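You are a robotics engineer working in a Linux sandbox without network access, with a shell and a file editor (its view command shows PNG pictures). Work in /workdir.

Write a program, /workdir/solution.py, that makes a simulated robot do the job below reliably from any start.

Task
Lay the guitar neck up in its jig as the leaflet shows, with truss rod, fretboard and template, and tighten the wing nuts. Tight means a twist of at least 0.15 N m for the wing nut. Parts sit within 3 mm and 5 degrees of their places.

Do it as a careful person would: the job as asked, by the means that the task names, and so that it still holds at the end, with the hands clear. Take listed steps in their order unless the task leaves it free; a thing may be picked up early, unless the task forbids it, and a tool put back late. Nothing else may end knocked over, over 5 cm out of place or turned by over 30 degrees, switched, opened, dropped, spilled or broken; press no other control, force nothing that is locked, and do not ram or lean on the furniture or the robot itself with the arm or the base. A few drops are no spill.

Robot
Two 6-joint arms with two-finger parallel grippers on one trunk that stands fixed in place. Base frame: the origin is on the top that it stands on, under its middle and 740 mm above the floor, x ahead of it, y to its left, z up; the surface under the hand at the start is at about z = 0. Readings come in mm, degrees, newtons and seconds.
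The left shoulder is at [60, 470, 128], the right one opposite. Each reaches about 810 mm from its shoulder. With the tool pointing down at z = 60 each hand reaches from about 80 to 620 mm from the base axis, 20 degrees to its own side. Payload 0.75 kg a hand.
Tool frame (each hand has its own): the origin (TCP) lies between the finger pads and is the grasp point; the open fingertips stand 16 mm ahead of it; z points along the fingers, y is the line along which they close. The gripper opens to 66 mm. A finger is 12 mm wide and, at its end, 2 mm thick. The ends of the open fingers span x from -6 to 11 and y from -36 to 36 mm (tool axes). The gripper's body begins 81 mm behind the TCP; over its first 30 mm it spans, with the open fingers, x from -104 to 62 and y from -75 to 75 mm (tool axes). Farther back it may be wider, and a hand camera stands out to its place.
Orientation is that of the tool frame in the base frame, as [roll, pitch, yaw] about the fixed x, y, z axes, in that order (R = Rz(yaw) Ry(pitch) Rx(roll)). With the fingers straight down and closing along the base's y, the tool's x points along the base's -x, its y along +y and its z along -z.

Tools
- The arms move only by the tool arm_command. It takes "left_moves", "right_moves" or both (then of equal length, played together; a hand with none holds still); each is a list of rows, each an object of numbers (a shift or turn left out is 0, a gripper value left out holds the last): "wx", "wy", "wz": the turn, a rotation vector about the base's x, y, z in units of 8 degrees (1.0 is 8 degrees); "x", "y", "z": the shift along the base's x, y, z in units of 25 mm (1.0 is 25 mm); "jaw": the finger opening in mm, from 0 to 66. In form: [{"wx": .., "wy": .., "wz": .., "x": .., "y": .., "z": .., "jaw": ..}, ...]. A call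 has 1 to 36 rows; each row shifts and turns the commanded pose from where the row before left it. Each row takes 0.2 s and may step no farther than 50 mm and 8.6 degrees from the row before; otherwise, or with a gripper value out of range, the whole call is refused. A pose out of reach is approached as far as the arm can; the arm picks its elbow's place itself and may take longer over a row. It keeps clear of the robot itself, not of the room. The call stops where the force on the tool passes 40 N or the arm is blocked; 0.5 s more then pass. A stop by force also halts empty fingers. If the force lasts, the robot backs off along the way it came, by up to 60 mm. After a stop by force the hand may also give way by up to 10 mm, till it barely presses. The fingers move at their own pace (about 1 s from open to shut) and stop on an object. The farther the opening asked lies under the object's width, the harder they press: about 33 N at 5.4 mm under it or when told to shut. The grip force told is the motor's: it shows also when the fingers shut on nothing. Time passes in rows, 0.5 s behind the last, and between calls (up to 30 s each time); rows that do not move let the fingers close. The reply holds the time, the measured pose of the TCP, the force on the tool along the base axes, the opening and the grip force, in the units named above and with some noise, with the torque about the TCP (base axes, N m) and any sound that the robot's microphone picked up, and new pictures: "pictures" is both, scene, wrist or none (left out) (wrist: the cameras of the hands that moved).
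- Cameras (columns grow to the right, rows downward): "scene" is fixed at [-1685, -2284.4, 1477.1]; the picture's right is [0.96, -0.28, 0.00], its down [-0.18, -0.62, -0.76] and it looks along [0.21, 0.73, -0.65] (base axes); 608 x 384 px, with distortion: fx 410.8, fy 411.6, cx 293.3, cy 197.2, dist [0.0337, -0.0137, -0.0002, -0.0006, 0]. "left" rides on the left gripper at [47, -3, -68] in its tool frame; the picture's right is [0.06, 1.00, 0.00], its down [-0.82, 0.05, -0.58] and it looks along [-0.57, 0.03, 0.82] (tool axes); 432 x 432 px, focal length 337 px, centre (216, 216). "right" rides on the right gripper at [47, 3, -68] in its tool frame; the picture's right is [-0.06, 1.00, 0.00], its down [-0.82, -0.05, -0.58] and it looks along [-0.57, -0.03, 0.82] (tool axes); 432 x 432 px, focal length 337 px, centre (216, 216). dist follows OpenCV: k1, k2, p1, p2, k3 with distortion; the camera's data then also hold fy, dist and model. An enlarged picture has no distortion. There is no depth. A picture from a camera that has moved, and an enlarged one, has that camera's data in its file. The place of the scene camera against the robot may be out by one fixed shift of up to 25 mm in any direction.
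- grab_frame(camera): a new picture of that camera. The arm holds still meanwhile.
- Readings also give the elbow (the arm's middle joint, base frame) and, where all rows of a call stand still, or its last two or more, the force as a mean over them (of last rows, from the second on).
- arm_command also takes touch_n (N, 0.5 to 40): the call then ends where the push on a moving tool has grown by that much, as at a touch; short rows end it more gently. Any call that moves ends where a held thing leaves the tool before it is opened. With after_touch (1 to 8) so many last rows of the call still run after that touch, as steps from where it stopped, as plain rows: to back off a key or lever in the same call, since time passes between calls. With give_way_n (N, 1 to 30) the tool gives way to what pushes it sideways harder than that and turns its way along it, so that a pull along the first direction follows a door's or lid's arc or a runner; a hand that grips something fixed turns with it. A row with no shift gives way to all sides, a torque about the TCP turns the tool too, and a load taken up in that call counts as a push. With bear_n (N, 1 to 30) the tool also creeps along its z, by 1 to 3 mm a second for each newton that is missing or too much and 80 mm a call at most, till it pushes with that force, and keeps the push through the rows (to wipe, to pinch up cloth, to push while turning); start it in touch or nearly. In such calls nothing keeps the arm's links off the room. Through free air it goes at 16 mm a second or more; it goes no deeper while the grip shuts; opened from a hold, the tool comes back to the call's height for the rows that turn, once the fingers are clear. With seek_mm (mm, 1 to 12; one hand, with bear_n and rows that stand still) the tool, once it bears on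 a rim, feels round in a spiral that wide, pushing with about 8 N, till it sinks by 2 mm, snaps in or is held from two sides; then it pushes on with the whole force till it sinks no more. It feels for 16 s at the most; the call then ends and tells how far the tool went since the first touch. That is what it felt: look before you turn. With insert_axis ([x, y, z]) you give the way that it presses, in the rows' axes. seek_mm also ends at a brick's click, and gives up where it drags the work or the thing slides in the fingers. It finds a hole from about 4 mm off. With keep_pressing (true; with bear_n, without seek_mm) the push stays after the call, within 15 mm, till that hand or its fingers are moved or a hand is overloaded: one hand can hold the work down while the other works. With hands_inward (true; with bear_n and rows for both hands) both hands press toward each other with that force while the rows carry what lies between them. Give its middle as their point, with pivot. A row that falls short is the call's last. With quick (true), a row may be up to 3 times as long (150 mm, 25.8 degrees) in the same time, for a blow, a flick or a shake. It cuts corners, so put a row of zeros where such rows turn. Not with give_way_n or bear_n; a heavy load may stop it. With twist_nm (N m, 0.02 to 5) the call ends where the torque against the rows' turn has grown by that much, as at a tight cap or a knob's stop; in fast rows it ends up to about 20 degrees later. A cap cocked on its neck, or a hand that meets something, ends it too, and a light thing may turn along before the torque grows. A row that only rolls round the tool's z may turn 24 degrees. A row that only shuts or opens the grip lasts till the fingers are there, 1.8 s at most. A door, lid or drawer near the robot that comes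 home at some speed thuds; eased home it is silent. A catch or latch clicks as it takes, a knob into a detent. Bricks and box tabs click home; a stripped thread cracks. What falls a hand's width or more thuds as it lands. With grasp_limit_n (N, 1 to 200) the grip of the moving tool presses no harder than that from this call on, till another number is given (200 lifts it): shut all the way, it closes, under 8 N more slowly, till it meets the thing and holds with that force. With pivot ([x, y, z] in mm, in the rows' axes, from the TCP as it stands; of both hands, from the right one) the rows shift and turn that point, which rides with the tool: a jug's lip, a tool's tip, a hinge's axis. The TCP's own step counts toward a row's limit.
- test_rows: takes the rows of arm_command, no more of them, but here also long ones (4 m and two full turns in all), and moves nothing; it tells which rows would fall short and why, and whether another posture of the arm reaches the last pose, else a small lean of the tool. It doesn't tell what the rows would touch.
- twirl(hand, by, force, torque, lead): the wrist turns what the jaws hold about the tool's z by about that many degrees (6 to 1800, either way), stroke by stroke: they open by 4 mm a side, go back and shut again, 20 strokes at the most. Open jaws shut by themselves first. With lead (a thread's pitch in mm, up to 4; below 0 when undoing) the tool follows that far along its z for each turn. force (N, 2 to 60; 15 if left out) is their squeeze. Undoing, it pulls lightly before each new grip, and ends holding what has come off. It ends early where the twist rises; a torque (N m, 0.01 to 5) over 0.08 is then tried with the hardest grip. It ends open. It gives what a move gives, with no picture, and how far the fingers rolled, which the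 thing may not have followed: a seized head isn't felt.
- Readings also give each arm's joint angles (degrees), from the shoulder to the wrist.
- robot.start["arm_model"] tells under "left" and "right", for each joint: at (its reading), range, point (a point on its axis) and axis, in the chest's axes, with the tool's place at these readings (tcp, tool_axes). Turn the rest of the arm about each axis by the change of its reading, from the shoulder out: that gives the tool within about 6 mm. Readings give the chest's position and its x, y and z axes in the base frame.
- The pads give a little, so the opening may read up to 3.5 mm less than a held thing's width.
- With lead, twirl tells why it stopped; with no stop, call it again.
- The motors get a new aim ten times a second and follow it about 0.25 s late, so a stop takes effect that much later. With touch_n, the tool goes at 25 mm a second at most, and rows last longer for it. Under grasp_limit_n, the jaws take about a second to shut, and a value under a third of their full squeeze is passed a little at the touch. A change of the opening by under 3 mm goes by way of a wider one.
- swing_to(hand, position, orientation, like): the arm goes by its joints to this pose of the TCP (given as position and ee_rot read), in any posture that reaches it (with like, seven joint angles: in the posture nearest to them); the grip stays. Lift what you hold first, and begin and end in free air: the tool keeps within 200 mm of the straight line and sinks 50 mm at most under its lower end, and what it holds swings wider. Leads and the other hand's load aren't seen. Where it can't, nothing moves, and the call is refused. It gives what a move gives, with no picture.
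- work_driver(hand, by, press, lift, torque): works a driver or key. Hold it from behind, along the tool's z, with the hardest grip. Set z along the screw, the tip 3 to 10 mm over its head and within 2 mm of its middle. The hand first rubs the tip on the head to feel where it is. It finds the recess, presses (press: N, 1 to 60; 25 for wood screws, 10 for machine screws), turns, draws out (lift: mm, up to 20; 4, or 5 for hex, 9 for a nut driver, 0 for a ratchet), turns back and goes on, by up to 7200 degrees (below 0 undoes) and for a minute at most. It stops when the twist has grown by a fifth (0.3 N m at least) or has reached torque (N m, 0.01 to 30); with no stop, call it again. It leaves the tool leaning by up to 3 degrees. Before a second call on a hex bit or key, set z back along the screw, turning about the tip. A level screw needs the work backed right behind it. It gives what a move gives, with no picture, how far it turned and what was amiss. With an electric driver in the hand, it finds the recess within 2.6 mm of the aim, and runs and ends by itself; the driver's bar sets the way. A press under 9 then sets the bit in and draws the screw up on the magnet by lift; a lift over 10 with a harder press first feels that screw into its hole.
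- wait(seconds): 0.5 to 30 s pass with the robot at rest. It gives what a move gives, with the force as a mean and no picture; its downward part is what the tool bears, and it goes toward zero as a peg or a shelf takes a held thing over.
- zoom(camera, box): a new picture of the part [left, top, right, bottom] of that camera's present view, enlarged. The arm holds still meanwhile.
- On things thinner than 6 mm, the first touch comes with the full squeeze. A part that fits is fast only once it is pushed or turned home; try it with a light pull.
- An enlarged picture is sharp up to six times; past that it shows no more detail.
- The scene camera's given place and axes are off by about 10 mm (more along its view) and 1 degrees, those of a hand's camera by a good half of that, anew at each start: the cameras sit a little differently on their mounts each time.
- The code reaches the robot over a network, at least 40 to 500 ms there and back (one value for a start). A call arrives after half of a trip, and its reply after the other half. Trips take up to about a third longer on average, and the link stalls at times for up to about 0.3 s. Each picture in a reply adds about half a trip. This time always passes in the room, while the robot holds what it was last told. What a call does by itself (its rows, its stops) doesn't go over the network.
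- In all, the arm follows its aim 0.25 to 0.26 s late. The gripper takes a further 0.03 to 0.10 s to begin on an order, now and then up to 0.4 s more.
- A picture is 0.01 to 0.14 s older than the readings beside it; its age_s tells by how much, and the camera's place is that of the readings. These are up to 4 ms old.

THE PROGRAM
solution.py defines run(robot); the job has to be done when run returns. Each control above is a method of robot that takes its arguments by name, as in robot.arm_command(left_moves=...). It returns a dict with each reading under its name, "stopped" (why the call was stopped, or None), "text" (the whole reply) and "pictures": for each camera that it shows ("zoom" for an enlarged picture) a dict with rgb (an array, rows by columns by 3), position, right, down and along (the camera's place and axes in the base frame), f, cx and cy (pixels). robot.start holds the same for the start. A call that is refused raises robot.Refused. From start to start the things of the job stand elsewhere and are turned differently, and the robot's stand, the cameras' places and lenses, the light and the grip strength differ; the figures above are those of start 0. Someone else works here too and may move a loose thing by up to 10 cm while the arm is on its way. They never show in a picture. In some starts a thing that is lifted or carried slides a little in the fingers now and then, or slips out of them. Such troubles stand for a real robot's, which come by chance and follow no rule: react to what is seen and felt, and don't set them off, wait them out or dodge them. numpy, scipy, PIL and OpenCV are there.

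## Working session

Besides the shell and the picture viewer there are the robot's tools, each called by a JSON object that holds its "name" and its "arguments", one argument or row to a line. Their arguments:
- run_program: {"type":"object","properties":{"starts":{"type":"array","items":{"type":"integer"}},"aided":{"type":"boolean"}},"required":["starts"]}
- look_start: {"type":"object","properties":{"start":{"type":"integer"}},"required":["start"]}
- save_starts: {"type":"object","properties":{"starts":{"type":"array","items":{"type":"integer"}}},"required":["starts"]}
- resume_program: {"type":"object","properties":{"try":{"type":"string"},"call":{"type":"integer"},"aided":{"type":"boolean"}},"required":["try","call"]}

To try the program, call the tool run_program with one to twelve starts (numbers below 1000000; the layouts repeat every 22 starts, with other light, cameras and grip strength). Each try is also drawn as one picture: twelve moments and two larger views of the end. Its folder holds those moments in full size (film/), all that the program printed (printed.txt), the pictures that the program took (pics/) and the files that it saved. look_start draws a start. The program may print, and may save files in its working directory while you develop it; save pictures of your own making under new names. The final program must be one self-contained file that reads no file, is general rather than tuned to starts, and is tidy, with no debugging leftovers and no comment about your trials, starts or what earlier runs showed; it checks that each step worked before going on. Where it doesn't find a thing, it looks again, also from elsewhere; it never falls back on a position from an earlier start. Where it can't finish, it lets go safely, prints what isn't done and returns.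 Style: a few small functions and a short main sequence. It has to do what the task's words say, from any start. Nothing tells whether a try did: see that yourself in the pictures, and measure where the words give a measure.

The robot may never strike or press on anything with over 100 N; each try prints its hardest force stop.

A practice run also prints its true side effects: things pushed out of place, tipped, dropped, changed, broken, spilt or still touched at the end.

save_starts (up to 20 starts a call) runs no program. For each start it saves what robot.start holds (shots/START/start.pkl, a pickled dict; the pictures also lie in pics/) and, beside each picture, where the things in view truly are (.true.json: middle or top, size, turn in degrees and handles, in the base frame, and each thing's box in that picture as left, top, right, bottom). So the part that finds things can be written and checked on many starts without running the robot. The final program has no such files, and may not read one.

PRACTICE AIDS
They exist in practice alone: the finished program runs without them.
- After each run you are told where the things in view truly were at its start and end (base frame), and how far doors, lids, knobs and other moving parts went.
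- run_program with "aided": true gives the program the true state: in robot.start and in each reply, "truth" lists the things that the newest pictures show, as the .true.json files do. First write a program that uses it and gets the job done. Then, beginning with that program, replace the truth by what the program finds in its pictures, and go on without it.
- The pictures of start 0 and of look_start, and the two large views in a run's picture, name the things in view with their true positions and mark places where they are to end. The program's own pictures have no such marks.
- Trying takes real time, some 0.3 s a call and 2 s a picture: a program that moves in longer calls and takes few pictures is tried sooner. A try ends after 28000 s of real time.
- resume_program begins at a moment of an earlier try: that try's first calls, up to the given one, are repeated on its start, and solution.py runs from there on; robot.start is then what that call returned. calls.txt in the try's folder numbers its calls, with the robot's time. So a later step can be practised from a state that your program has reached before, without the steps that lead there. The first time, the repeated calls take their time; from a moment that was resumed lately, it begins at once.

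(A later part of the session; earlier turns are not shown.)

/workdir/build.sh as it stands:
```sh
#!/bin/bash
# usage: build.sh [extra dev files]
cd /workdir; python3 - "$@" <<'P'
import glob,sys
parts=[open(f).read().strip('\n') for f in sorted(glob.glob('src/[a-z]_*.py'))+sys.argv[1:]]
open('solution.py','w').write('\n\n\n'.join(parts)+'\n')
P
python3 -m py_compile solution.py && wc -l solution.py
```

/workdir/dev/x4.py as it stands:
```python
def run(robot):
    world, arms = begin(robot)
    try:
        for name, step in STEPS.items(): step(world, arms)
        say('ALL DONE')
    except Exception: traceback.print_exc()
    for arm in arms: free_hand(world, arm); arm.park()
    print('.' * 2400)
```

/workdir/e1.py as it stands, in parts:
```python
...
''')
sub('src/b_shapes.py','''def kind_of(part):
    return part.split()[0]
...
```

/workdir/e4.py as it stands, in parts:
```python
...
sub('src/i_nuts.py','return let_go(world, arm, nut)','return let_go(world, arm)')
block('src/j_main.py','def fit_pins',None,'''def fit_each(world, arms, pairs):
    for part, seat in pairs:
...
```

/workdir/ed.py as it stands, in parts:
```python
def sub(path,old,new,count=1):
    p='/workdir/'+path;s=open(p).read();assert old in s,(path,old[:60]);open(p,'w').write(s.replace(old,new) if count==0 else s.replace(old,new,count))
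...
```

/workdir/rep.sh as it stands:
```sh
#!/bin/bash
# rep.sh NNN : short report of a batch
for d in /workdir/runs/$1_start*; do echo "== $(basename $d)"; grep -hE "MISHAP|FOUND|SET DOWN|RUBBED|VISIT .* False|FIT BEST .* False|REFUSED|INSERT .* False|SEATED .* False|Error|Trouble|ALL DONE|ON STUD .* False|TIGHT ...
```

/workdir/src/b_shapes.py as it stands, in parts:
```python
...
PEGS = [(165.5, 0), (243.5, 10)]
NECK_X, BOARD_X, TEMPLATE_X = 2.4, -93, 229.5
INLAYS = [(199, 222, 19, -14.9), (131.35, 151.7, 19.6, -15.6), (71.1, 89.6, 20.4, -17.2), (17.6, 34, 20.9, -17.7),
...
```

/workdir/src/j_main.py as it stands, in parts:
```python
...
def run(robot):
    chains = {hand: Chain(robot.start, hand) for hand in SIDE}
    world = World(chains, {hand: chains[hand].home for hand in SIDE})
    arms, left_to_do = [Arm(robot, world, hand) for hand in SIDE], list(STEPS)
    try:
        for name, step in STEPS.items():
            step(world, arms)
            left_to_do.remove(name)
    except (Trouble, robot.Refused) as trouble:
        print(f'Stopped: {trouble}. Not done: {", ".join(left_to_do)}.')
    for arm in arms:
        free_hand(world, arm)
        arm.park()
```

```bash
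cd /workdir && grep -E "MISHAP|FOUND|plan nut|out of reach|fall short|NOTE" runs/027_start3/printed.txt | tail -30 | cut -c1-260; grep -hE "FOUND AGAIN nut" runs/0[23]*/printed.txt | sed 's/.*TRUE nut . //' | cut -c1-40 | sort | uniq -c | head -40
```

```text
[647 1106s] FOUND AGAIN nut 3 (49.4,351.5,0.0 yaw 156.18 tilt 0.00) TRUE nut 3 [53.0, 353.0, 9.0] yaw -24.0 tilt 0 z [0.0, 18.0] est (49.4,351.5,0.0 yaw 156.18 tilt 0.00)
[647 1106s] plan nut 3 (49.4,351.5,0.0 yaw 156.18 tilt 0.00) None
[647 1106s] plan nut 3 (49.4,351.5,0.0 yaw 156.18 tilt 0.00) ('left', 34, '(-0.8,9.4,24.9 yaw 95.00 tilt 40.00)', '(200.0,0.0,0.0 yaw 30.00 tilt 0.00)')
[651 1113s] NOTE arm_command None left hand out of reach, approached as far as the arm can: row 5 (row 5: the arm would meet the robot's body; short by 4.0 mm and 0.0 degrees)
[655 1118s] NOTE arm_command None left hand out of reach, approached as far as the arm can: row 5 (row 5: the arm would meet the robot's body; short by 3.0 mm and 0.0 degrees)
[655 1118s] MISHAP Mishap is hard to get at in take < fetch < pick_for < start_nut < persist < fit_nuts < run < <module> < _run_code < _run_module_as_main
[666 1130s] FOUND AGAIN nut 3 (49.4,351.4,0.0 yaw 156.18 tilt 0.00) TRUE nut 3 [53.0, 353.0, 9.0] yaw -24.0 tilt 0 z [0.0, 18.0] est (49.4,351.4,0.0 yaw 156.18 tilt 0.00)
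[666 1130s] plan nut 3 (49.4,351.4,0.0 yaw 156.18 tilt 0.00) None
[666 1130s] plan nut 3 (49.4,351.4,0.0 yaw 156.18 tilt 0.00) ('left', 34, '(0.7,7.7,27.0 yaw 95.00 tilt 30.54)', '(200.0,0.0,0.0 yaw 150.00 tilt 0.00)')
[670 1137s] NOTE arm_command None left hand out of reach, approached as far as the arm can: row 5 (row 5: the arm would meet the robot's body; short by 8.0 mm and 0.0 degrees)
[673 1140s] NOTE arm_command None left hand out of reach, approached as far as the arm can: row 5 (row 5: the arm would meet the robot's body; short by 5.0 mm and 1.0 degrees)
[673 1140s] MISHAP Mishap is hard to get at in take < fetch < pick_for < start_nut < persist < fit_nuts < run < <module> < _run_code < _run_module_as_main
[684 1153s] FOUND AGAIN nut 3 (49.2,351.3,0.0 yaw -25.71 tilt 0.00) TRUE nut 3 [53.0, 353.0, 9.0] yaw -24.0 tilt 0 z [0.0, 18.0] est (49.2,351.3,0.0 yaw -25.71 tilt 0.00)
[684 1153s] plan nut 3 (49.2,351.3,0.0 yaw -25.71 tilt 0.00) None
[684 1153s] plan nut 3 (49.2,351.3,0.0 yaw -25.71 tilt 0.00) ('left', 34, '(3.3,-5.2,28.6 yaw -85.00 tilt 23.20)', '(200.0,0.0,0.0 yaw 60.00 tilt 0.00)')
[688 1159s] NOTE arm_command None left hand out of reach, approached as far as the arm can: row 4 (row 4: the arm would meet the robot's body; short by 9.0 mm and 0.0 degrees)
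[691 1163s] NOTE arm_command None left hand out of reach, approached as far as the arm can: row 5 (row 5: the arm would meet the robot's body; short by 4.0 mm and 1.0 degrees)
[691 1163s] MISHAP Mishap is hard to get at in take < fetch < pick_for < start_nut < persist < fit_nuts < run < <module> < _run_code < _run_module_as_main
[702 1175s] FOUND AGAIN nut 3 (49.4,351.2,0.0 yaw 156.18 tilt 0.00) TRUE nut 3 [53.0, 353.0, 9.0] yaw -24.0 tilt 0 z [0.0, 18.0] est (49.4,351.2,0.0 yaw 156.18 tilt 0.00)
[702 1175s] plan nut 3 (49.4,351.2,0.0 yaw 156.18 tilt 0.00) None
[702 1175s] plan nut 3 (49.4,351.2,0.0 yaw 156.18 tilt 0.00) ('left', 34, '(-2.8,5.7,29.0 yaw -90.00 tilt 32.10)', '(200.0,0.0,0.0 yaw 0.00 tilt 0.00)')
[708 1186s] NOTE arm_command None left hand out of reach, approached as far as the arm can: row 5 (row 5: the arm would meet the robot's body; short by 4.0 mm and 1.0 degrees)
[708 1186s] MISHAP Mishap is hard to get at in take < fetch < pick_for < start_nut < persist < fit_nuts < run < <module> < _run_code < _run_module_as_main
[719 1200s] FOUND AGAIN nut 3 (49.7,351.3,0.0 yaw -24.68 tilt 0.00) TRUE nut 3 [53.0, 353.0, 9.0] yaw -24.0 tilt 0 z [0.0, 18.0] est (49.7,351.3,0.0 yaw -24.68 tilt 0.00)
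[719 1200s] plan nut 3 (49.7,351.3,0.0 yaw -24.68 tilt 0.00) None
[719 1200s] plan nut 3 (49.7,351.3,0.0 yaw -24.68 tilt 0.00) ('left', 34, '(3.3,-5.5,29.0 yaw 95.00 tilt 32.10)', '(200.0,0.0,0.0 yaw -150.00 tilt 0.00)')
[721 1204s] plan nut 3 (49.3,352.0,0.0 yaw -24.68 tilt 0.00) ('left', 34, '(0.5,-5.5,26.5 yaw -85.00 tilt 20.00)', '(200.0,0.0,0.0 yaw 60.00 tilt 0.00)')
[725 1213s] NOTE arm_command None left hand out of reach, approached as far as the arm can: row 4 (row 4: the arm would meet the robot's body; short by 10.0 mm and 0.0 degrees)
[728 1216s] NOTE arm_command None left hand out of reach, approached as far as the arm can: row 5 (row 5: the arm would meet the robot's body; short by 6.0 mm and 1.0 degrees)
[728 1216s] MISHAP Mishap is hard to get at in take < fetch < pick_for < start_nut < persist < fit_nuts < run < <module> < _run_code < _run_module_as_main
      1 [109.0, 294.0, 9.0] yaw 37.0 tilt 0 z [0
      1 [148.0, 161.0, 7.0] yaw -101.0 tilt 90 z
      1 [190.0, 271.0, 9.0] yaw -94.0 tilt 0 z [
      1 [195.0, 0.0, 9.0] yaw 27.0 tilt 0 z [0.0
      1 [201.0, -2.0, 9.0] yaw 76.0 tilt 0 z [0.
      1 [202.0, -4.0, 9.0] yaw 87.0 tilt 0 z [0.
      1 [210.0, 294.0, 9.0] yaw 54.0 tilt 0 z [0
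      1 [245.0, -21.0, 9.0] yaw 30.0 tilt 0 z [0
      1 [259.0, 549.0, 9.0] yaw -95.0 tilt 0 z [
      6 [296.0, 40.0, 9.0] yaw 113.0 tilt 0 z [0
      1 [380.0, 397.0, 9.0] yaw -95.0 tilt 0 z [
      1 [414.0, 170.0, 72.0] yaw -33.0 tilt 0 z 
      1 [416.0, 667.0, 9.0] yaw 118.0 tilt 0 z [
      1 [432.0, 453.0, 9.0] yaw -66.0 tilt 0 z [
      1 [450.0, 543.0, 9.0] yaw -12.0 tilt 0 z [
      1 [454.0, 476.0, 9.0] yaw -11.0 tilt 0 z [
      6 [53.0, 353.0, 9.0] yaw -24.0 tilt 0 z [0
      1 [94.0, 605.0, 9.0] yaw -146.0 tilt 0 z [
      1 [96.0, 606.0, 9.0] yaw -133.0 tilt 0 z [
```

```bash
cd /workdir && grep -E "MISHAP|FOUND|plan nut|guesses|VISIT|TRUE nut" runs/032_start67/printed.txt | tail -22 | cut -c1-230; python3 - <<'P'
import pickle,glob
for r in ('032_start67','026_start3'):
    f=sorted(glob.glob(f'/workdir/runs/{r}/cp_*.pkl'),key=lambda s:int(s.split('_')[-1][:-4]))[-1]
    print(r,f)
P
ls runs/032_start67/pics | tail -5
```

```text
[504 941s]     TRUE nut 1 [143.0, 335.0, 9.0] yaw -78.0 tilt 0 z [0.0, 18.0] est (139.4,334.7,-0.0 yaw -77.43 tilt 0.00)
[509 947s]     TRUE nut 1 [143.0, 335.0, 9.0] yaw -78.0 tilt 0 z [0.0, 18.0] est (139.1,334.8,-0.0 yaw -77.43 tilt 0.00)
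[514 955s]     TRUE nut 1 [143.0, 335.0, 9.0] yaw -78.0 tilt 0 z [0.0, 18.0] est (138.9,334.6,0.0 yaw -77.43 tilt 0.00)
[518 964s] MISHAP Slipped slips from the fingers in arrive < swing < travel < bring < put_down < pick_for < start_nut < persist < fit_nuts < run < <module> < _run
[519 966s] MISHAP Slipped slips from the fingers in arrive < <genexpr> < send < set_jaw < free_hand < persist < fit_nuts < run < <module> < _run_code < _run_modul
[528 978s] guesses nut 1 (357.7,-44.1,40.2 yaw 167.14 tilt 0.00) (300.7,45.9,0.0 yaw 111.43 tilt 0.00) (300.7,-6.6,0.0 yaw -74.46 tilt 0.00) (300.7,80.4,0.0 yaw 111.43 tilt 0.00) (300.7,-59.1,0.0 yaw 111.43 tilt 0.00)
[548 1013s] VISIT nut 1 False
[570 1051s] guesses nut 1 (167.0,-7.5,0.0 yaw -32.68 tilt 0.00) (143.0,159.0,0.0 yaw 55.71 tilt 0.00) (578.0,-567.0,0.0 yaw 0.00 tilt 0.00) (351.5,-316.5,0.0 yaw -46.61 tilt 0.00) (420.5,466.5,0.0 yaw -46.61 tilt 0.00)
[575 1062s] VISIT nut 1 True
[575 1062s] FOUND AGAIN nut 1 (154.1,158.4,6.9 yaw -100.29 tilt 90.00) TRUE nut 1 [148.0, 161.0, 7.0] yaw -101.0 tilt 90 z [-5.0, 19.0] est (154.1,158.4,6.9 yaw -100.29 tilt 90.00)
[575 1062s] plan nut 1 (154.1,158.4,6.9 yaw -100.29 tilt 90.00) ('left', 33, '(2.8,8.5,20.1 yaw -108.00 tilt 60.00)', '(200.0,0.0,0.0 yaw 90.00 tilt 0.00)')
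[577 1066s]     TRUE nut 1 [148.0, 161.0, 7.0] yaw -101.0 tilt 90 z [-5.0, 19.0] est (153.1,158.1,6.9 yaw -104.44 tilt 90.00)
[580 1070s]     TRUE nut 1 [148.0, 161.0, 7.0] yaw -101.0 tilt 90 z [-5.0, 19.0] est (152.5,159.6,6.9 yaw -100.48 tilt 90.00)
[584 1077s]     TRUE nut 1 [148.0, 161.0, 7.0] yaw -101.0 tilt 90 z [-5.0, 19.0] est (152.6,160.5,6.9 yaw -100.73 tilt 90.00)
[588 1087s] MISHAP Slipped slips from the fingers in arrive < swing < travel < bring < put_down < pick_for < start_nut < persist < fit_nuts < run < <module> < _run
[589 1088s] MISHAP Slipped slips from the fingers in arrive < <genexpr> < send < set_jaw < free_hand < persist < fit_nuts < run < <module> < _run_code < _run_modul
[598 1102s] guesses nut 1 (241.5,-60.2,0.0 yaw -102.32 tilt 0.00) (355.5,-46.7,40.2 yaw 167.14 tilt 0.00) (358.5,70.3,46.0 yaw -11.79 tilt 0.00) (300.0,91.3,0.0 yaw 111.43 tilt 0.00) (300.0,136.3,0.0 yaw 111.43 tilt 0.00)
[613 1127s] VISIT nut 1 False
[636 1168s] guesses nut 1 (248.0,-66.0,0.0 yaw -109.29 tilt 0.00) (167.0,-7.5,0.0 yaw -32.68 tilt 0.00) (579.5,-567.0,0.0 yaw 0.00 tilt 0.00) (348.5,-315.0,0.0 yaw -53.57 tilt 0.00) (434.0,-292.5,0.0 yaw -53.57 tilt 0.00)
[656 1200s] VISIT nut 1 False
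[679 1240s] guesses nut 1 (246.5,-69.0,0.0 yaw 55.71 tilt 0.00) (585.5,-58.5,0.0 yaw 160.18 tilt 0.00) (555.5,157.5,0.0 yaw -46.61 tilt 0.00) (417.5,-235.5,0.0 yaw 20.89 tilt 0.00) (149.0,418.5,0.0 yaw -123.21 tilt 0.00)
[700 1280s] VISIT nut 1 False
032_start67 /workdir/runs/032_start67/cp_499.pkl
026_start3 /workdir/runs/026_start3/cp_439.pkl
758_zoom.png
760_zoom.json
760_zoom.png
762_zoom.json
762_zoom.png
```

```bash
cd /workdir && python3 - <<'P'
from ed import *
sub('src/b_shapes.py','2.4, -93, 229.5','2.4, -93, 230')
sub('src/j_main.py','    except (Trouble, robot.Refused) as trouble:','    except Exception as trouble:        # whatever stops the job, the hands still have to let go')
P
./build.sh && export OMP_NUM_THREADS=1 && python3 dev/fake.py 0 && python3 dev/fake.py 1; ./build.sh dev/dbg.py dev/x4.py
```

```text
1981 solution.py
2128 solution.py
```

{"name": "run_program", "arguments": {
  "starts": [82,83,84,85,86,87,88,89,90,91,92,93],
  "aided": true
}}

```text
start 82: the program ran to its end; ended at 1031 s after 660 calls; force stops 0; side effects: none; picture: runs/035_start82/film.png
truly, at the start (base frame, mm): routed neck blank middle [240.0, 54.0, 13.0], turned -90.0 degrees; truss rod middle [462.0, 248.0, 17.0], turned -87.0 degrees; drilled fretboard middle [525.0, 252.0, 15.0], turned -87.0 degrees; peghead template middle [507.0, -262.0, 15.0], turned -77.0 degrees; clamp bar middle [523.0, -94.0, 8.0], turned 154.0 degrees; clamp bar middle [611.0, -248.0, 8.0], turned 175.0 degrees; fretboard rest middle [500.0, 250.0, 6.0], turned -87.0 degrees; pin block middle [372.0, -353.0, 9.0], turned -97.0 degrees; leaflet middle [694.0, 88.0, 133.0], turned -88.0 degrees
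truly, at the end (base frame, mm): routed neck blank middle [368.0, 63.0, 31.0], turned -90.0 degrees; locating pin middle [355.0, -20.0, 43.0], turned -60.0 degrees; drilled fretboard middle [368.0, 155.0, 43.0], turned -90.0 degrees; peghead template middle [368.0, -167.0, 37.0], turned -90.0 degrees; clamp bar middle [367.0, 270.0, 54.0], turned -89.0 degrees; clamp bar middle [367.0, 71.0, 54.0], turned 90.0 degrees; wing nut middle [124.0, 457.0, 9.0], turned 105.0 degrees; wing nut middle [322.0, 270.0, 72.0], turned 144.0 degrees; pin block middle [372.0, -353.0, 9.0], turned -97.0 degrees; upper cross brace middle [368.0, 605.0, 8.0], turned 0.0 degrees; lower cross brace middle [368.0, 655.0, 8.0], turned 0.0 degrees; fretboard rest middle [500.0, 250.0, 6.0], turned -87.0 degrees; template rest middle [508.0, -261.0, 6.0], turned -77.0 degrees; string pack middle [318.0, -710.0, 9.0], turned -93.0 degrees
", line 1347, in find_again
    raise Trouble(f'{part} is lost')
<run_path>.Trouble: nut 1 is lost
...........................................................................................................................................................................................................................................................................................................................................................................................................................................................................................................................................................................................................................................................................................................................................................................................................................................................................................................................................................................................................................................................................................................................................................................................................................................................................................................................................................................................................................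.....................................................................................................................................................................................................................................................................................................................................................................................................................................................................................................................................................................................................................................................................................................................................................................................................................................................................................................................................................................................................................................................................

start 83: the program ran to its end; ended at 1494 s after 757 calls; force stops 0; side effects: none; picture: runs/035_start83/film.png
truly, at the start (base frame, mm): routed neck blank middle [145.0, -12.0, 13.0], turned 89.0 degrees; truss rod middle [465.0, 130.0, 17.0], turned -90.0 degrees; drilled fretboard middle [528.0, 130.0, 15.0], turned -90.0 degrees; peghead template middle [509.0, -342.0, 15.0], turned -111.0 degrees; clamp bar middle [508.0, -157.0, 8.0], turned -95.0 degrees; clamp bar middle [260.0, -146.0, 8.0], turned 178.0 degrees; wing nut middle [608.0, 231.0, 9.0], turned 64.0 degrees; pin block middle [335.0, -457.0, 9.0], turned -113.0 degrees; template rest middle [510.0, -341.0, 6.0], turned -111.0 degrees; fretboard rest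 middle [503.0, 130.0, 6.0], turned -90.0 degrees; leaflet middle [692.0, -30.0, 133.0], turned -90.0 degrees
truly, at the end (base frame, mm): routed neck blank middle [368.0, -37.0, 31.0], turned -90.0 degrees; drilled fretboard middle [368.0, 55.0, 43.0], turned -90.0 degrees; peghead template middle [367.0, -267.0, 37.0], turned -90.0 degrees; clamp bar middle [367.0, -30.0, 54.0], turned -89.0 degrees; clamp bar middle [367.0, 170.0, 54.0], turned -90.0 degrees; wing nut middle [322.0, -30.0, 71.0], turned -47.0 degrees; wing nut middle [414.0, -30.0, 71.0], turned 180.0 degrees; pin block middle [335.0, -458.0, 9.0], turned -113.0 degrees; upper cross brace middle [368.0, 505.0, 8.0], turned 0.0 degrees; lower cross brace middle [368.0, 555.0, 8.0], turned 0.0 degrees; template rest middle [511.0, -341.0, 6.0], turned -111.0 degrees; fretboard rest middle [503.0, 130.0, 6.0], turned -90.0 degrees
 M [0.03, -0.05, -0.07] w 54.1
[756 1491s] CHECKPOINT TIGHT nut 3 True cpu 49
[756 1491s] ALL DONE
.......................................................................................................................................................................................................................................................................................................................................................................................................................................................................................................................................................................................................................................................................................................................................................................................................................................................................................................................................................................................................................................................................................................................................................................................................................................................................................................................................................................................................................................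.........................................................................................................................................................................................................................................................................................................................................................................................................................................................................................................................................................................................................................................................................................................................................................................................................................................................................................................................................................................................................................................................

start 84: the program ran to its end; ended at 1312 s after 743 calls; force stops 0; side effects: none; picture: runs/035_start84/film.png
truly, at the start (base frame, mm): routed neck blank middle [136.0, 34.0, 13.0], turned 86.0 degrees; truss rod middle [475.0, 140.0, 17.0], turned -91.0 degrees; drilled fretboard middle [538.0, 138.0, 15.0], turned -91.0 degrees; peghead template middle [546.0, -384.0, 15.0], turned -56.0 degrees; clamp bar middle [257.0, -12.0, 8.0], turned 150.0 degrees; clamp bar middle [515.0, -245.0, 8.0], turned -95.0 degrees; wing nut middle [257.0, 153.0, 9.0], turned 174.0 degrees; fretboard rest middle [513.0, 139.0, 6.0], turned -91.0 degrees; leaflet middle [692.0, -30.0, 133.0], turned -90.0 degrees; pin block middle [383.0, -442.0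, 9.0], turned -100.0 degrees
truly, at the end (base frame, mm): routed neck blank middle [368.0, -38.0, 31.0], turned -90.0 degrees; drilled fretboard middle [368.0, 55.0, 43.0], turned -90.0 degrees; peghead template middle [367.0, -268.0, 37.0], turned -90.0 degrees; clamp bar middle [367.0, 169.0, 54.0], turned -90.0 degrees; clamp bar middle [368.0, -29.0, 54.0], turned -90.0 degrees; wing nut middle [322.0, -30.0, 71.0], turned 120.0 degrees; wing nut middle [414.0, -30.0, 71.0], turned 178.0 degrees; pin block middle [384.0, -442.0, 9.0], turned -100.0 degrees; upper cross brace middle [368.0, 505.0, 8.0], turned 0.0 degrees; lower cross brace middle [368.0, 555.0, 8.0], turned 0.0 degrees; straight brace middle [518.0, 520.0, 8.0], turned -90.0 degrees; template rest middle [546.0, -383.0, 6.0], turned -56.0 degrees; fretboard rest middle [513.0, 139.0, 6.0], turned -91.0 degrees
] M [0.08, 0.02, -0.05] w 54.5
[742 1309s] CHECKPOINT TIGHT nut 3 True cpu 52
[742 1309s] ALL DONE
.......................................................................................................................................................................................................................................................................................................................................................................................................................................................................................................................................................................................................................................................................................................................................................................................................................................................................................................................................................................................................................................................................................................................................................................................................................................................................................................................................................................................................................................................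.........................................................................................................................................................................................................................................................................................................................................................................................................................................................................................................................................................................................................................................................................................................................................................................................................................................................................................................................................................................................................................................

start 85: the program ran to its end; ended at 1414 s after 758 calls; force stops 0; side effects: none; picture: runs/035_start85/film.png
truly, at the start (base frame, mm): routed neck blank middle [155.0, -63.0, 13.0], turned -88.0 degrees; truss rod middle [425.0, 133.0, 17.0], turned -92.0 degrees; drilled fretboard middle [488.0, 131.0, 15.0], turned -92.0 degrees; peghead template middle [504.0, -382.0, 15.0], turned -83.0 degrees; clamp bar middle [463.0, -148.0, 8.0], turned -81.0 degrees; clamp bar middle [466.0, -227.0, 8.0], turned -96.0 degrees; fretboard rest middle [463.0, 132.0, 6.0], turned -92.0 degrees; leaflet middle [642.0, -23.0, 133.0], turned -90.0 degrees; pin block middle [295.0, -461.0, 9.0], turned -100.0 degrees
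truly, at the end (base frame, mm): routed neck blank middle [318.0, -37.0, 31.0], turned -90.0 degrees; locating pin middle [304.0, -120.0, 43.0], turned -60.0 degrees; drilled fretboard middle [318.0, 55.0, 43.0], turned -90.0 degrees; peghead template middle [316.0, -267.0, 37.0], turned -90.0 degrees; clamp bar middle [317.0, 169.0, 54.0], turned 90.0 degrees; clamp bar middle [317.0, -30.0, 54.0], turned -90.0 degrees; wing nut middle [272.0, -30.0, 71.0], turned 102.0 degrees; pin block middle [297.0, -461.0, 9.0], turned -99.0 degrees; upper cross brace middle [318.0, 505.0, 8.0], turned 0.0 degrees; lower cross brace middle [318.0, 555.0, 8.0], turned 0.0 degrees; template rest middle [505.0, -381.0, 6.0], turned -83.0 degrees; fretboard rest middle [463.0, 132.0, 6.0], turned -92.0 degrees
6] M [-0.05, 0.0, 0.06] w 53.8
[757 1411s] CHECKPOINT TIGHT nut 3 True cpu 52
[757 1411s] ALL DONE
...................................................................................................................................................................................................................................................................................................................................................................................................................................................................................................................................................................................................................................................................................................................................................................................................................................................................................................................................................................................................................................................................................................................................................................................................................................................................................................................................................................................................................................................................................................................................................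.............................................................................................................................................................................................................................................................................................................................................................................................................................................................................................................................................................................................................................................................................................................................................................................................................................................................................................................................................

start 86: the program ran to its end; ended at 1285 s after 821 calls; force stops 0; side effects: none; picture: runs/035_start86/film.png
truly, at the start (base frame, mm): routed neck blank middle [182.0, -113.0, 13.0], turned -92.0 degrees; truss rod middle [418.0, 87.0, 17.0], turned -90.0 degrees; locating pin middle [305.0, -473.0, 22.0], turned 95.0 degrees; locating pin middle [348.0, -469.0, 22.0], turned 95.0 degrees; drilled fretboard middle [481.0, 87.0, 15.0], turned -90.0 degrees; peghead template middle [481.0, -426.0, 15.0], turned -74.0 degrees; clamp bar middle [476.0, -187.0, 8.0], turned -89.0 degrees; clamp bar middle [465.0, -262.0, 8.0], turned -82.0 degrees; fretboard rest middle [456.0, 87.0, 6.0], turned -90.0 degrees; pin block middle [326.0, -471.0, 9.0], turned -85.0 degrees; leaflet middle [646.0, -95.0, 133.0], turned -90.0 degrees
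truly, at the end (base frame, mm): routed neck blank middle [319.0, -87.0, 31.0], turned -90.0 degrees; drilled fretboard middle [318.0, 6.0, 43.0], turned -90.0 degrees; peghead template middle [317.0, -317.0, 37.0], turned -90.0 degrees; clamp bar middle [317.0, 120.0, 54.0], turned -90.0 degrees; clamp bar middle [317.0, -80.0, 54.0], turned -91.0 degrees; wing nut middle [272.0, -80.0, 71.0], turned 56.0 degrees; wing nut middle [364.0, -80.0, 71.0], turned 1.0 degrees; upper cross brace middle [318.0, 455.0, 8.0], turned 0.0 degrees; pin block middle [329.0, -471.0, 9.0], turned -85.0 degrees; template rest middle [481.0, -424.0, 6.0], turned -74.0 degrees; fretboard rest middle [456.0, 87.0, 6.0], turned -90.0 degrees
] M [-0.07, -0.01, 0.0] w 53.4
[820 1283s] CHECKPOINT TIGHT nut 0 True cpu 58
[820 1283s] ALL DONE
..............................................................................................................................................................................................................................................................................................................................................................................................................................................................................................................................................................................................................................................................................................................................................................................................................................................................................................................................................................................................................................................................................................................................................................................................................................................................................................................................................................................................................................................................................................................................................................................................................................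..................................................................................................................................................................................................................................................................................................................................................................................................................................................................................................................................................................................................................................................................................................................................................................................................................................................................

start 87: the program ran to its end; ended at 1494 s after 732 calls; force stops 0; side effects: none; picture: runs/035_start87/film.png
truly, at the start (base frame, mm): routed neck blank middle [239.0, -71.0, 13.0], turned -90.0 degrees; truss rod middle [460.0, 58.0, 17.0], turned -92.0 degrees; drilled fretboard middle [523.0, 56.0, 15.0], turned -92.0 degrees; peghead template middle [542.0, -386.0, 15.0], turned -98.0 degrees; clamp bar middle [513.0, -205.0, 8.0], turned -90.0 degrees; clamp bar middle [513.0, -265.0, 8.0], turned -90.0 degrees; fretboard rest middle [498.0, 57.0, 6.0], turned -92.0 degrees; pin block middle [324.0, -495.0, 9.0], turned -118.0 degrees; template rest middle [543.0, -385.0, 6.0], turned -98.0 degrees; leaflet middle [684.0, -66.0, 133.0], turned -90.0 degrees
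truly, at the end (base frame, mm): routed neck blank middle [368.0, -88.0, 31.0], turned -90.0 degrees; locating pin middle [384.0, 214.0, 43.0], turned 119.0 degrees; drilled fretboard middle [368.0, 4.0, 43.0], turned -90.0 degrees; peghead template middle [366.0, -318.0, 37.0], turned -90.0 degrees; clamp bar middle [368.0, 120.0, 54.0], turned 91.0 degrees; clamp bar middle [369.0, -80.0, 54.0], turned -90.0 degrees; wing nut middle [322.0, -80.0, 71.0], turned -118.0 degrees; wing nut middle [322.0, 120.0, 71.0], turned 89.0 degrees; upper cross brace middle [368.0, 455.0, 8.0], turned 0.0 degrees; pin block middle [326.0, -496.0, 9.0], turned -119.0 degrees; lower cross brace middle [368.0, 505.0, 8.0], turned 0.0 degrees; template rest middle [543.0, -385.0, 6.0], turned -98.0 degrees
 M [-0.02, -0.06, 0.02] w 53.5
[731 1492s] CHECKPOINT TIGHT nut 2 True cpu 53
[731 1492s] ALL DONE
.........................................................................................................................................................................................................................................................................................................................................................................................................................................................................................................................................................................................................................................................................................................................................................................................................................................................................................................................................................................................................................................................................................................................................................................................................................................................................................................................................................................................................................................................................................................................................................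.......................................................................................................................................................................................................................................................................................................................................................................................................................................................................................................................................................................................................................................................................................................................................................................................................................................................................................................................................

start 88: the program ran to its end; ended at 1362 s after 813 calls; force stops 0; side effects: none; picture: runs/035_start88/film.png
truly, at the start (base frame, mm): routed neck blank middle [237.0, 136.0, 13.0], turned -89.0 degrees; truss rod middle [473.0, 351.0, 17.0], turned -90.0 degrees; locating pin middle [358.0, -274.0, 22.0], turned 111.0 degrees; locating pin middle [399.0, -258.0, 22.0], turned 111.0 degrees; drilled fretboard middle [536.0, 351.0, 15.0], turned -90.0 degrees; peghead template middle [486.0, -149.0, 15.0], turned -90.0 degrees; clamp bar middle [626.0, -204.0, 8.0], turned 58.0 degrees; clamp bar middle [515.0, 47.0, 8.0], turned -86.0 degrees; pin block middle [378.0, -266.0, 9.0], turned -69.0 degrees; template rest middle [487.0, -148.0, 6.0], turned -90.0 degrees; fretboard rest middle [511.0, 351.0, 6.0], turned -90.0 degrees; leaflet middle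 [695.0, 136.0, 133.0], turned -91.0 degrees
truly, at the end (base frame, mm): routed neck blank middle [367.0, 163.0, 31.0], turned -90.0 degrees; drilled fretboard middle [366.0, 257.0, 43.0], turned -90.0 degrees; peghead template middle [366.0, -67.0, 37.0], turned -90.0 degrees; clamp bar middle [367.0, 171.0, 54.0], turned -90.0 degrees; clamp bar middle [368.0, 369.0, 54.0], turned -90.0 degrees; wing nut middle [414.0, 170.0, 71.0], turned 149.0 degrees; wing nut middle [322.0, 370.0, 71.0], turned -156.0 degrees; wing nut middle [322.0, 170.0, 71.0], turned -57.0 degrees; pin block middle [378.0, -266.0, 9.0], turned -70.0 degrees; string pack middle [318.0, -610.0, 9.0], turned -93.0 degrees; fretboard rest middle [511.0, 351.0, 6.0], turned -90.0 degrees; upper cross brace middle [368.0, 705.0, 8.0], turned 0.0 degrees; template rest middle [487.0, -148.0, 6.0], turned -90.0 degrees; leaflet middle [507.0, -720.0, 133.0], turned -90.0 degrees; lower cross brace middle [368.0, 755.0, 8.0], turned 0.0 degrees
M [-0.06, -0.02, -0.07] w 53.7
[812 1360s] CHECKPOINT TIGHT nut 3 True cpu 58
[812 1360s] ALL DONE
.................................................................................................................................................................................................................................................................................................................................................................................................................................................................................................................................................................................................................................................................................................................................................................................................................................................................................................................................................................................................................................................................................................................................................................................................................................................................................................................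...............................................................................................................................................................................................................................................................................................................................................................................................................................................................................................................................................................................................................................................................................................................................................................................................................................................................................................................................................................................................................................................................................................................................................................................

start 89: the program ran to its end; ended at 1479 s after 915 calls; force stops 0; side effects: none; picture: runs/035_start89/film.png
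truly, at the start (base frame, mm): routed neck blank middle [225.0, 78.0, 13.0], turned -92.0 degrees; truss rod middle [475.0, 302.0, 17.0], turned -92.0 degrees; locating pin middle [417.0, -308.0, 22.0], turned 83.0 degrees; drilled fretboard middle [538.0, 299.0, 15.0], turned -92.0 degrees; peghead template middle [497.0, -189.0, 15.0], turned -89.0 degrees; clamp bar middle [506.0, -11.0, 8.0], turned -96.0 degrees; clamp bar middle [513.0, -65.0, 8.0], turned -90.0 degrees; template rest middle [498.0, -188.0, 6.0], turned -89.0 degrees; pin block middle [395.0, -306.0, 9.0], turned -97.0 degrees; fretboard rest middle [513.0, 300.0, 6.0], turned -92.0 degrees; leaflet middle [696.0, 141.0, 133.0], turned -91.0 degrees
truly, at the end (base frame, mm): routed neck blank middle [367.0, 113.0, 31.0], turned -90.0 degrees; locating pin middle [383.0, 415.0, 43.0], turned -62.0 degrees; drilled fretboard middle [367.0, 205.0, 43.0], turned -90.0 degrees; peghead template middle [366.0, -117.0, 37.0], turned -90.0 degrees; clamp bar middle [367.0, 319.0, 54.0], turned -90.0 degrees; clamp bar middle [367.0, 120.0, 54.0], turned 89.0 degrees; wing nut middle [322.0, 320.0, 71.0], turned 175.0 degrees; wing nut middle [322.0, 120.0, 71.0], turned 140.0 degrees; wing nut middle [414.0, 320.0, 71.0], turned 120.0 degrees; pin block middle [394.0, -307.0, 9.0], turned -96.0 degrees; fretboard rest middle [513.0, 300.0, 6.0], turned -92.0 degrees; string pack middle [318.0, -660.0, 9.0], turned -93.0 degrees; upper cross brace middle [368.0, 655.0, 8.0], turned 0.0 degrees; template rest middle [498.0, -195.0, 6.0], turned -86.0 degrees; lower cross brace middle [368.0, 705.0, 8.0], turned 0.0 degrees
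] M [0.02, -0.03, 0.05] w 54.7
[914 1477s] CHECKPOINT TIGHT nut 2 True cpu 78
[914 1477s] ALL DONE
.............................................................................................................................................................................................................................................................................................................................................................................................................................................................................................................................................................................................................................................................................................................................................................................................................................................................................................................................................................................................................................................................................................................................................................................................................................................................................................................................................................................................................................................................................................................................................................................................................................................................................................................................................................................................................................................................................................................................................................................................................................................................................................................................................................................................................................................................................................................................................................................................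...................................................................................................

start 90: the program ran to its end; ended at 1360 s after 743 calls; force stops 0; side effects: none; picture: runs/035_start90/film.png
truly, at the start (base frame, mm): routed neck blank middle [227.0, -76.0, 13.0], turned -87.0 degrees; truss rod middle [459.0, 142.0, 17.0], turned -90.0 degrees; locating pin middle [343.0, -434.0, 22.0], turned 91.0 degrees; locating pin middle [387.0, -433.0, 22.0], turned 91.0 degrees; drilled fretboard middle [522.0, 142.0, 15.0], turned -90.0 degrees; peghead template middle [495.0, -343.0, 15.0], turned -87.0 degrees; clamp bar middle [514.0, -152.0, 8.0], turned -87.0 degrees; clamp bar middle [553.0, -213.0, 8.0], turned 101.0 degrees; fretboard rest middle [497.0, 142.0, 6.0], turned -90.0 degrees; pin block middle [365.0, -433.0, 9.0], turned -89.0 degrees; template rest middle [496.0, -342.0, 6.0], turned -87.0 degrees; leaflet middle [698.0, 72.0, 133.0], turned -89.0 degrees
truly, at the end (base frame, mm): routed neck blank middle [368.0, -38.0, 31.0], turned -90.0 degrees; locating pin middle [383.0, 264.0, 43.0], turned -60.0 degrees; drilled fretboard middle [368.0, 54.0, 43.0], turned -90.0 degrees; peghead template middle [368.0, -268.0, 37.0], turned -90.0 degrees; clamp bar middle [367.0, 170.0, 54.0], turned 90.0 degrees; clamp bar middle [368.0, -30.0, 54.0], turned 90.0 degrees; wing nut middle [322.0, -30.0, 71.0], turned -61.0 degrees; wing nut middle [322.0, 170.0, 71.0], turned 88.0 degrees; pin block middle [367.0, -433.0, 9.0], turned -89.0 degrees; upper cross brace middle [368.0, 505.0, 8.0], turned 0.0 degrees; lower cross brace middle [368.0, 555.0, 8.0], turned 0.0 degrees; template rest middle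 [496.0, -342.0, 6.0], turned -87.0 degrees; fretboard rest middle [497.0, 142.0, 6.0], turned -90.0 degrees
 M [-0.12, -0.03, 0.07] w 53.8
[742 1357s] CHECKPOINT TIGHT nut 3 True cpu 50
[742 1357s] ALL DONE
................................................................................................................................................................................................................................................................................................................................................................................................................................................................................................................................................................................................................................................................................................................................................................................................................................................................................................................................................................................................................................................................................................................................................................................................................................................................................................................................................................................................................................................................................................................................................................................................................................................................................................................................................................................................................................................................................................................................................................................................................................................................................................................................................................................................................................................................................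................................................................................................................................................................................................................

start 91: the program ran to its end; ended at 1353 s after 802 calls; force stops 0; side effects: none; picture: runs/035_start91/film.png
truly, at the start (base frame, mm): routed neck blank middle [174.0, -31.0, 13.0], turned -95.0 degrees; truss rod middle [474.0, 229.0, 17.0], turned -93.0 degrees; drilled fretboard middle [537.0, 226.0, 15.0], turned -93.0 degrees; peghead template middle [554.0, -281.0, 15.0], turned -76.0 degrees; clamp bar middle [510.0, -55.0, 8.0], turned -93.0 degrees; clamp bar middle [514.0, -125.0, 8.0], turned 78.0 degrees; pin block middle [320.0, -359.0, 9.0], turned -87.0 degrees; fretboard rest middle [512.0, 227.0, 6.0], turned -93.0 degrees; template rest middle [555.0, -280.0, 6.0], turned -76.0 degrees; leaflet middle [692.0, 71.0, 133.0], turned -90.0 degrees
truly, at the end (base frame, mm): routed neck blank middle [368.0, 63.0, 31.0], turned -90.0 degrees; drilled fretboard middle [368.0, 155.0, 43.0], turned -90.0 degrees; peghead template middle [366.0, -168.0, 37.0], turned -90.0 degrees; clamp bar middle [369.0, 269.0, 54.0], turned -90.0 degrees; clamp bar middle [367.0, 70.0, 54.0], turned 89.0 degrees; wing nut middle [322.0, 70.0, 71.0], turned 99.0 degrees; wing nut middle [414.0, 270.0, 71.0], turned -65.0 degrees; pin block middle [322.0, -359.0, 9.0], turned -87.0 degrees; upper cross brace middle [368.0, 605.0, 8.0], turned 0.0 degrees; lower cross brace middle [368.0, 655.0, 8.0], turned 0.0 degrees; fretboard rest middle [512.0, 227.0, 6.0], turned -93.0 degrees; template rest middle [555.0, -280.0,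 6.0], turned -76.0 degrees; string pack middle [318.0, -710.0, 9.0], turned -93.0 degrees; straight brace middle [518.0, 620.0, 8.0], turned -90.0 degrees
M [-0.09, -0.03, -0.01] w 53.9
[801 1351s] CHECKPOINT TIGHT nut 1 True cpu 52
[801 1351s] ALL DONE
.................................................................................................................................................................................................................................................................................................................................................................................................................................................................................................................................................................................................................................................................................................................................................................................................................................................................................................................................................................................................................................................................................................................................................................................................................................................................................................................................................................................................................................................................................................................................................................................................................................................................................................................................................................................................................................................................................................................................................................................................................................................................................................................................................................................................................................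...............................................................................................................................................................................................................................................................

start 92: the program ran to its end; ended at 1374 s after 752 calls; force stops 0; side effects: none; picture: runs/035_start92/film.png
truly, at the start (base frame, mm): routed neck blank middle [189.0, -27.0, 13.0], turned -90.0 degrees; truss rod middle [418.0, 136.0, 17.0], turned -89.0 degrees; drilled fretboard middle [481.0, 137.0, 15.0], turned -89.0 degrees; peghead template middle [459.0, -271.0, 15.0], turned -84.0 degrees; clamp bar middle [460.0, -140.0, 8.0], turned -92.0 degrees; clamp bar middle [574.0, -353.0, 8.0], turned -11.0 degrees; fretboard rest middle [456.0, 136.0, 6.0], turned -89.0 degrees; template rest middle [460.0, -270.0, 6.0], turned -84.0 degrees; pin block middle [275.0, -469.0, 9.0], turned -92.0 degrees; leaflet middle [646.0, 7.0, 133.0], turned -90.0 degrees
truly, at the end (base frame, mm): routed neck blank middle [318.0, -37.0, 31.0], turned -90.0 degrees; drilled fretboard middle [318.0, 56.0, 43.0], turned -90.0 degrees; peghead template middle [319.0, -267.0, 37.0], turned -90.0 degrees; clamp bar middle [317.0, 170.0, 54.0], turned 90.0 degrees; clamp bar middle [318.0, -29.0, 54.0], turned 90.0 degrees; wing nut middle [272.0, -30.0, 71.0], turned 113.0 degrees; wing nut middle [272.0, 170.0, 71.0], turned -3.0 degrees; wing nut middle [364.0, -30.0, 71.0], turned 0.0 degrees; pin block middle [278.0, -469.0, 9.0], turned -92.0 degrees; template rest middle [460.0, -270.0, 6.0], turned -84.0 degrees; fretboard rest middle [456.0, 136.0, 6.0], turned -89.0 degrees
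2] M [0.07, -0.03, 0.0] w 53.7
[751 1371s] CHECKPOINT TIGHT nut 0 True cpu 53
[751 1371s] ALL DONE
.............................................................................................................................................................................................................................................................................................................................................................................................................................................................................................................................................................................................................................................................................................................................................................................................................................................................................................................................................................................................................................................................................................................................................................................................................................................................................................................................................................................................................................................................................................................................................................................................................................................................................................................................................................................................................................................................................................................................................................................................................................................................................................................................................................................................................................................................................................................................................................................................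...................................................................................................

start 93: the program ran to its end; ended at 1341 s after 792 calls; force stops 0; side effects: none; picture: runs/035_start93/film.png
truly, at the start (base frame, mm): routed neck blank middle [192.0, -41.0, 13.0], turned -77.0 degrees; truss rod middle [467.0, 241.0, 17.0], turned -88.0 degrees; locating pin middle [412.0, -349.0, 22.0], turned 96.0 degrees; drilled fretboard middle [530.0, 243.0, 15.0], turned -88.0 degrees; peghead template middle [550.0, -289.0, 15.0], turned -105.0 degrees; clamp bar middle [504.0, -66.0, 8.0], turned -89.0 degrees; clamp bar middle [511.0, -127.0, 8.0], turned -99.0 degrees; pin block middle [390.0, -351.0, 9.0], turned -84.0 degrees; template rest middle [551.0, -288.0, 6.0], turned -105.0 degrees; fretboard rest middle [505.0, 242.0, 6.0], turned -88.0 degrees; leaflet middle [696.0, 55.0, 133.0], turned -88.0 degrees
truly, at the end (base frame, mm): routed neck blank middle [368.0, 62.0, 31.0], turned -90.0 degrees; drilled fretboard middle [368.0, 154.0, 43.0], turned -90.0 degrees; peghead template middle [366.0, -168.0, 37.0], turned -90.0 degrees; clamp bar middle [367.0, 270.0, 54.0], turned -90.0 degrees; clamp bar middle [367.0, 69.0, 54.0], turned -90.0 degrees; wing nut middle [322.0, 70.0, 71.0], turned 115.0 degrees; wing nut middle [322.0, 270.0, 71.0], turned -91.0 degrees; wing nut middle [414.0, 70.0, 71.0], turned -62.0 degrees; pin block middle [388.0, -351.0, 9.0], turned -84.0 degrees; lower cross brace middle [368.0, 655.0, 8.0], turned 0.0 degrees; fretboard rest middle [505.0, 242.0, 6.0], turned -88.0 degrees; template rest middle [551.0, -288.0, 6.0], turned -105.0 degrees; string pack middle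 [318.0, -710.0, 9.0], turned -93.0 degrees
 M [-0.01, -0.05, 0.08] w 53.7
[791 1339s] CHECKPOINT TIGHT nut 3 True cpu 50
[791 1339s] ALL DONE
.................................................................................................................................................................................................................................................................................................................................................................................................................................................................................................................................................................................................................................................................................................................................................................................................................................................................................................................................................................................................................................................................................................................................................................................................................................................................................................................................................................................................................................................................................................................................................................................................................................................................................................................................................................................................................................................................................................................................................................................................................................................................................................................................................................................................................................................................................................................................................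...............................................................................................................................................
```

```bash
cd /workdir && ./rep.sh 035 | grep -v "SET DOWN"; grep -E "MISHAP|FOUND|plan nut|guesses|VISIT|TRUE nut|locate nut" runs/035_start82/printed.txt | tail -22 | cut -c1-250
```

```text
== 035_start82
[321 446s] REFUSED swing_to it found no way there; nothing moved
[525 850s] MISHAP Mishap is not where it was in make_sure < take < fetch < pick_for
[554 883s] VISIT nut 1 False
[606 952s] VISIT nut 1 False
[659 1028s] VISIT nut 1 False
    raise Trouble(f'{part} is lost')
<run_path>.Trouble: nut 1 is lost
== 035_start83
[58 105s] INSERT neck False [-0.64  0.04  3.75 -0.12  0.07 -0.  ]
[756 1491s] ALL DONE
== 035_start84
[63 100s] INSERT neck False [-1.28 -0.02  4.35 -0.11  0.27 -0.13]
[322 485s] MISHAP Mishap is not where it was in make_sure < take < fetch < pick_for < put_in
[331 495s] FOUND AGAIN bar 0 (500.6,-145.1,-0.3 yaw -90.71 tilt 1.01) TRUE bar 0 [501.0, -148.0, 8.0] yaw -91.0 tilt 0 z [0.0, 16.0]
[742 1309s] ALL DONE
== 035_start85
[60 97s] INSERT neck False [-1.41  0.18  4.02 -0.06  0.01 -0.06]
[757 1411s] ALL DONE
== 035_start86
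[252 326s] MISHAP Slipped slips from the fingers in arrive < <genexpr> < send < glide < shift < lift < take < fetch < pick_for < put_in
[253 326s] MISHAP Slipped slips from the fingers in arrive < <genexpr> < send < set_jaw < free_hand
[262 337s] FOUND AGAIN template (499.3,-419.8,14.6 yaw -70.78 tilt 1.07) TRUE template [490.0, -424.0, 15.0] yaw -71.0 tilt 0 z [12.0, 18.0]
[820 1283s] ALL DONE
== 035_start87
[58 103s] INSERT neck False [-0.48 -0.16  4.47  0.24  0.16 -0.05]
[492 951s] REFUSED swing_to it found no way there; nothing moved
[731 1492s] ALL DONE
== 035_start88
[200 282s] MISHAP Slipped slips from the fingers in arrive < <genexpr> < send < glide < bring < lower_into < put_in
[201 283s] MISHAP Slipped slips from the fingers in arrive < <genexpr> < send < set_jaw < free_hand
[210 293s] FOUND AGAIN board (533.3,353.0,11.3 yaw -88.82 tilt 0.20) TRUE board [538.0, 352.0, 15.0] yaw -89.0 tilt 0 z [12.0, 18.0]
[220 309s] MISHAP Slipped slips from the fingers in arrive < <genexpr> < send < glide < bring < lower_into < put_in
[221 310s] MISHAP Slipped slips from the fingers in arrive < <genexpr> < send < set_jaw < free_hand
[230 321s] FOUND AGAIN board (500.7,330.9,11.8 yaw -94.30 tilt 0.12) TRUE board [505.0, 330.0, 15.0] yaw -94.0 tilt 0 z [12.0, 18.0]
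[288 401s] INSERT template False [-0.78  0.3   9.59 -0.02  0.15  0.01]
[348 490s] REFUSED swing_to it found no way there; nothing moved
[392 554s] MISHAP Mishap is not where it was in make_sure < take < fetch < pick_for
[403 566s] FOUND AGAIN nut 1 (356.3,626.8,0.0 yaw -144.11 tilt 0.00) TRUE nut 1 [361.0, 626.0, 9.0] yaw 38.0 tilt 0 z [0.0, 18.0]
[812 1360s] ALL DONE
== 035_start89
[92 127s] MISHAP Slipped slips from the fingers in arrive < <genexpr> < send < settle < _settle < come_over < line_up < lower_into < put_in < fit_rod
[102 140s] SEATED rod False [0. 0. 0. 0. 0. 0.]
[102 140s] MISHAP Mishap does not lie right in fit_rod
[110 152s] FOUND AGAIN rod (386.9,205.5,43.8 yaw -89.91 tilt 90.06) TRUE rod [387.0, 208.0, 44.0] yaw -90.0 tilt 90 z [39.0, 49.0]
[162 227s] MISHAP Mishap is not where it was in make_sure < take < fetch < pick_for < put_in < fit_rod
[175 247s] FOUND AGAIN rod (180.7,3.9,4.9 yaw -89.69 tilt 89.99) TRUE rod [180.0, 3.0, 4.0] yaw -90.0 tilt 90 z [-1.0, 9.0]
[387 542s] MISHAP Slipped slips from the fingers in arrive < <genexpr> < send < glide < shift < rise < travel < bring < lower_into < put_in
[388 544s] MISHAP Slipped slips from the fingers in arrive < <genexpr> < send < set_jaw < free_hand
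[397 553s] FOUND AGAIN template (498.6,-229.3,14.6 yaw -131.98 tilt 9.65) TRUE template [503.0, -229.0, 16.0] yaw -132.0 tilt 10 z [-1.0, 34.0]
[451 630s] INSERT bar 0 False [ 3.17  1.91 26.73  0.84 -0.48 -0.43]
[476 664s] MISHAP Mishap is not where it was in make_sure < take < fetch < pick_for < put_in
[486 677s] FOUND AGAIN bar 1 (518.0,-118.7,3.5 yaw 103.06 tilt 1.16) TRUE bar 1 [524.0, -119.0, 8.0] yaw -77.0 tilt 0 z [0.0, 16.0]
[914 1477s] ALL DONE
== 035_start90
[67 104s] INSERT neck False [-0.55 -0.08  4.39  0.2   0.29 -0.02]
[742 1357s] ALL DONE
== 035_start91
[801 1351s] ALL DONE
== 035_start92
[49 81s] MISHAP Slipped slips from the fingers in arrive < <genexpr> < send < settle < _settle < come_over < line_up < lower_into < put_in
[352 550s] MISHAP Mishap is not where it was in make_sure < take < fetch < pick_for
[363 564s] FOUND AGAIN nut 3 (232.8,433.2,0.0 yaw 61.64 tilt 0.00) TRUE nut 3 [234.0, 432.0, 9.0] yaw 61.0 tilt 0 z [0.0, 18.0]
[751 1371s] ALL DONE
== 035_start93
[791 1339s] ALL DONE
[457 722s] plan nut 3 (323.7,565.6,0.0 yaw -102.32 tilt 0.00) ('left', 14.2, '(-1.0,0.0,16.5 yaw 180.00 tilt 0.00)', '(417.6,70.2,68.2 yaw -89.66 tilt 0.02)')
[457 722s] plan nut 1 (194.6,420.2,-0.0 yaw 100.46 tilt 0.00) None
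[457 722s] plan nut 3 (323.7,565.6,0.0 yaw -102.32 tilt 0.00) ('left', 14.2, '(-1.0,0.0,16.5 yaw 180.00 tilt 0.00)', '(417.6,70.2,68.2 yaw -89.66 tilt 0.02)')
[459 726s]     TRUE nut 3 [322.0, 567.0, 9.0] yaw -104.0 tilt 0 z [0.0, 18.0] est (323.4,567.3,0.0 yaw -102.32 tilt 0.00)
[462 729s]     TRUE nut 3 [322.0, 567.0, 9.0] yaw -104.0 tilt 0 z [0.0, 18.0] est (322.9,567.4,0.0 yaw -102.32 tilt 0.00)
[466 734s]     TRUE nut 3 [322.0, 567.0, 9.0] yaw -104.0 tilt 0 z [0.0, 18.0] est (322.1,567.1,0.0 yaw -102.32 tilt 0.00)
[472 743s]     TRUE nut 3 [412.0, 68.0, 101.0] yaw -91.0 tilt 1 z [92.0, 110.0] est (414.8,68.0,92.3 yaw -89.74 tilt 0.86)
[475 747s]     TRUE nut 3 [414.0, 71.0, 90.0] yaw -91.0 tilt 0 z [80.0, 99.0] est (417.8,70.5,80.8 yaw -89.60 tilt 0.08)
[476 747s]     TRUE nut 3 [414.0, 71.0, 89.0] yaw -91.0 tilt 0 z [80.0, 99.0] est (417.7,70.5,81.0 yaw -89.59 tilt 0.11)
[512 834s]     TRUE nut 3 [414.0, 70.0, 72.0] yaw 136.0 tilt 0 z [63.0, 81.0] est (417.6,70.2,62.8 yaw 135.78 tilt 0.02)
[515 839s] plan nut 1 (194.7,420.1,-0.0 yaw 100.46 tilt 0.00) None
[515 839s] plan nut 1 (194.7,420.1,-0.0 yaw 100.46 tilt 0.00) None
[518 843s] plan nut 1 (194.7,420.1,-0.0 yaw 100.46 tilt 0.00) ('left', 14.2, '(-7.2,-2.6,15.9 yaw -160.00 tilt 30.00)', '(215.0,0.0,0.0 yaw -30.00 tilt 0.00)')
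[520 845s]     TRUE nut 1 [192.0, 422.0, 9.0] yaw 100.0 tilt 0 z [0.0, 18.0] est (194.0,420.2,0.0 yaw 100.46 tilt 0.00)
[525 850s]     TRUE nut 1 [135.0, 451.0, 9.0] yaw 107.0 tilt 0 z [0.0, 18.0] est (194.0,420.2,0.0 yaw 100.46 tilt 0.00)
[525 850s] MISHAP Mishap is not where it was in make_sure < take < fetch < pick_for < start_nut < persist < fit_nuts < run < <module> < _run_code < _run_modul
[534 859s] guesses nut 1 (306.0,407.7,0.0 yaw 62.68 tilt 0.00) (327.0,416.7,0.0 yaw 174.11 tilt 0.00) (307.5,370.2,0.0 yaw -60.54 tilt 0.00) (307.5,320.7,0.0 yaw -116.25 tilt 0.00) (307.5,289.2,0.0 yaw -67.50 tilt 0.00)
[554 883s] VISIT nut 1 False
[576 914s] guesses nut 1 (420.5,-340.5,0.0 yaw -46.61 tilt 0.00) (339.5,-366.0,0.0 yaw 146.25 tilt 0.00) (603.5,298.5,0.0 yaw -144.11 tilt 0.00) (564.5,112.5,0.0 yaw -32.68 tilt 0.00) (608.0,658.5,0.0 yaw -25.71 tilt 0.00)
[606 952s] VISIT nut 1 False
[629 985s] guesses nut 1 (165.5,436.5,0.0 yaw -95.36 tilt 0.00) (165.5,498.0,0.0 yaw -81.43 tilt 0.00) (420.5,-342.0,0.0 yaw -46.61 tilt 0.00) (546.5,397.5,0.0 yaw 48.75 tilt 0.00) (306.5,648.0,0.0 yaw 139.29 tilt 0.00)
[659 1028s] VISIT nut 1 False
```

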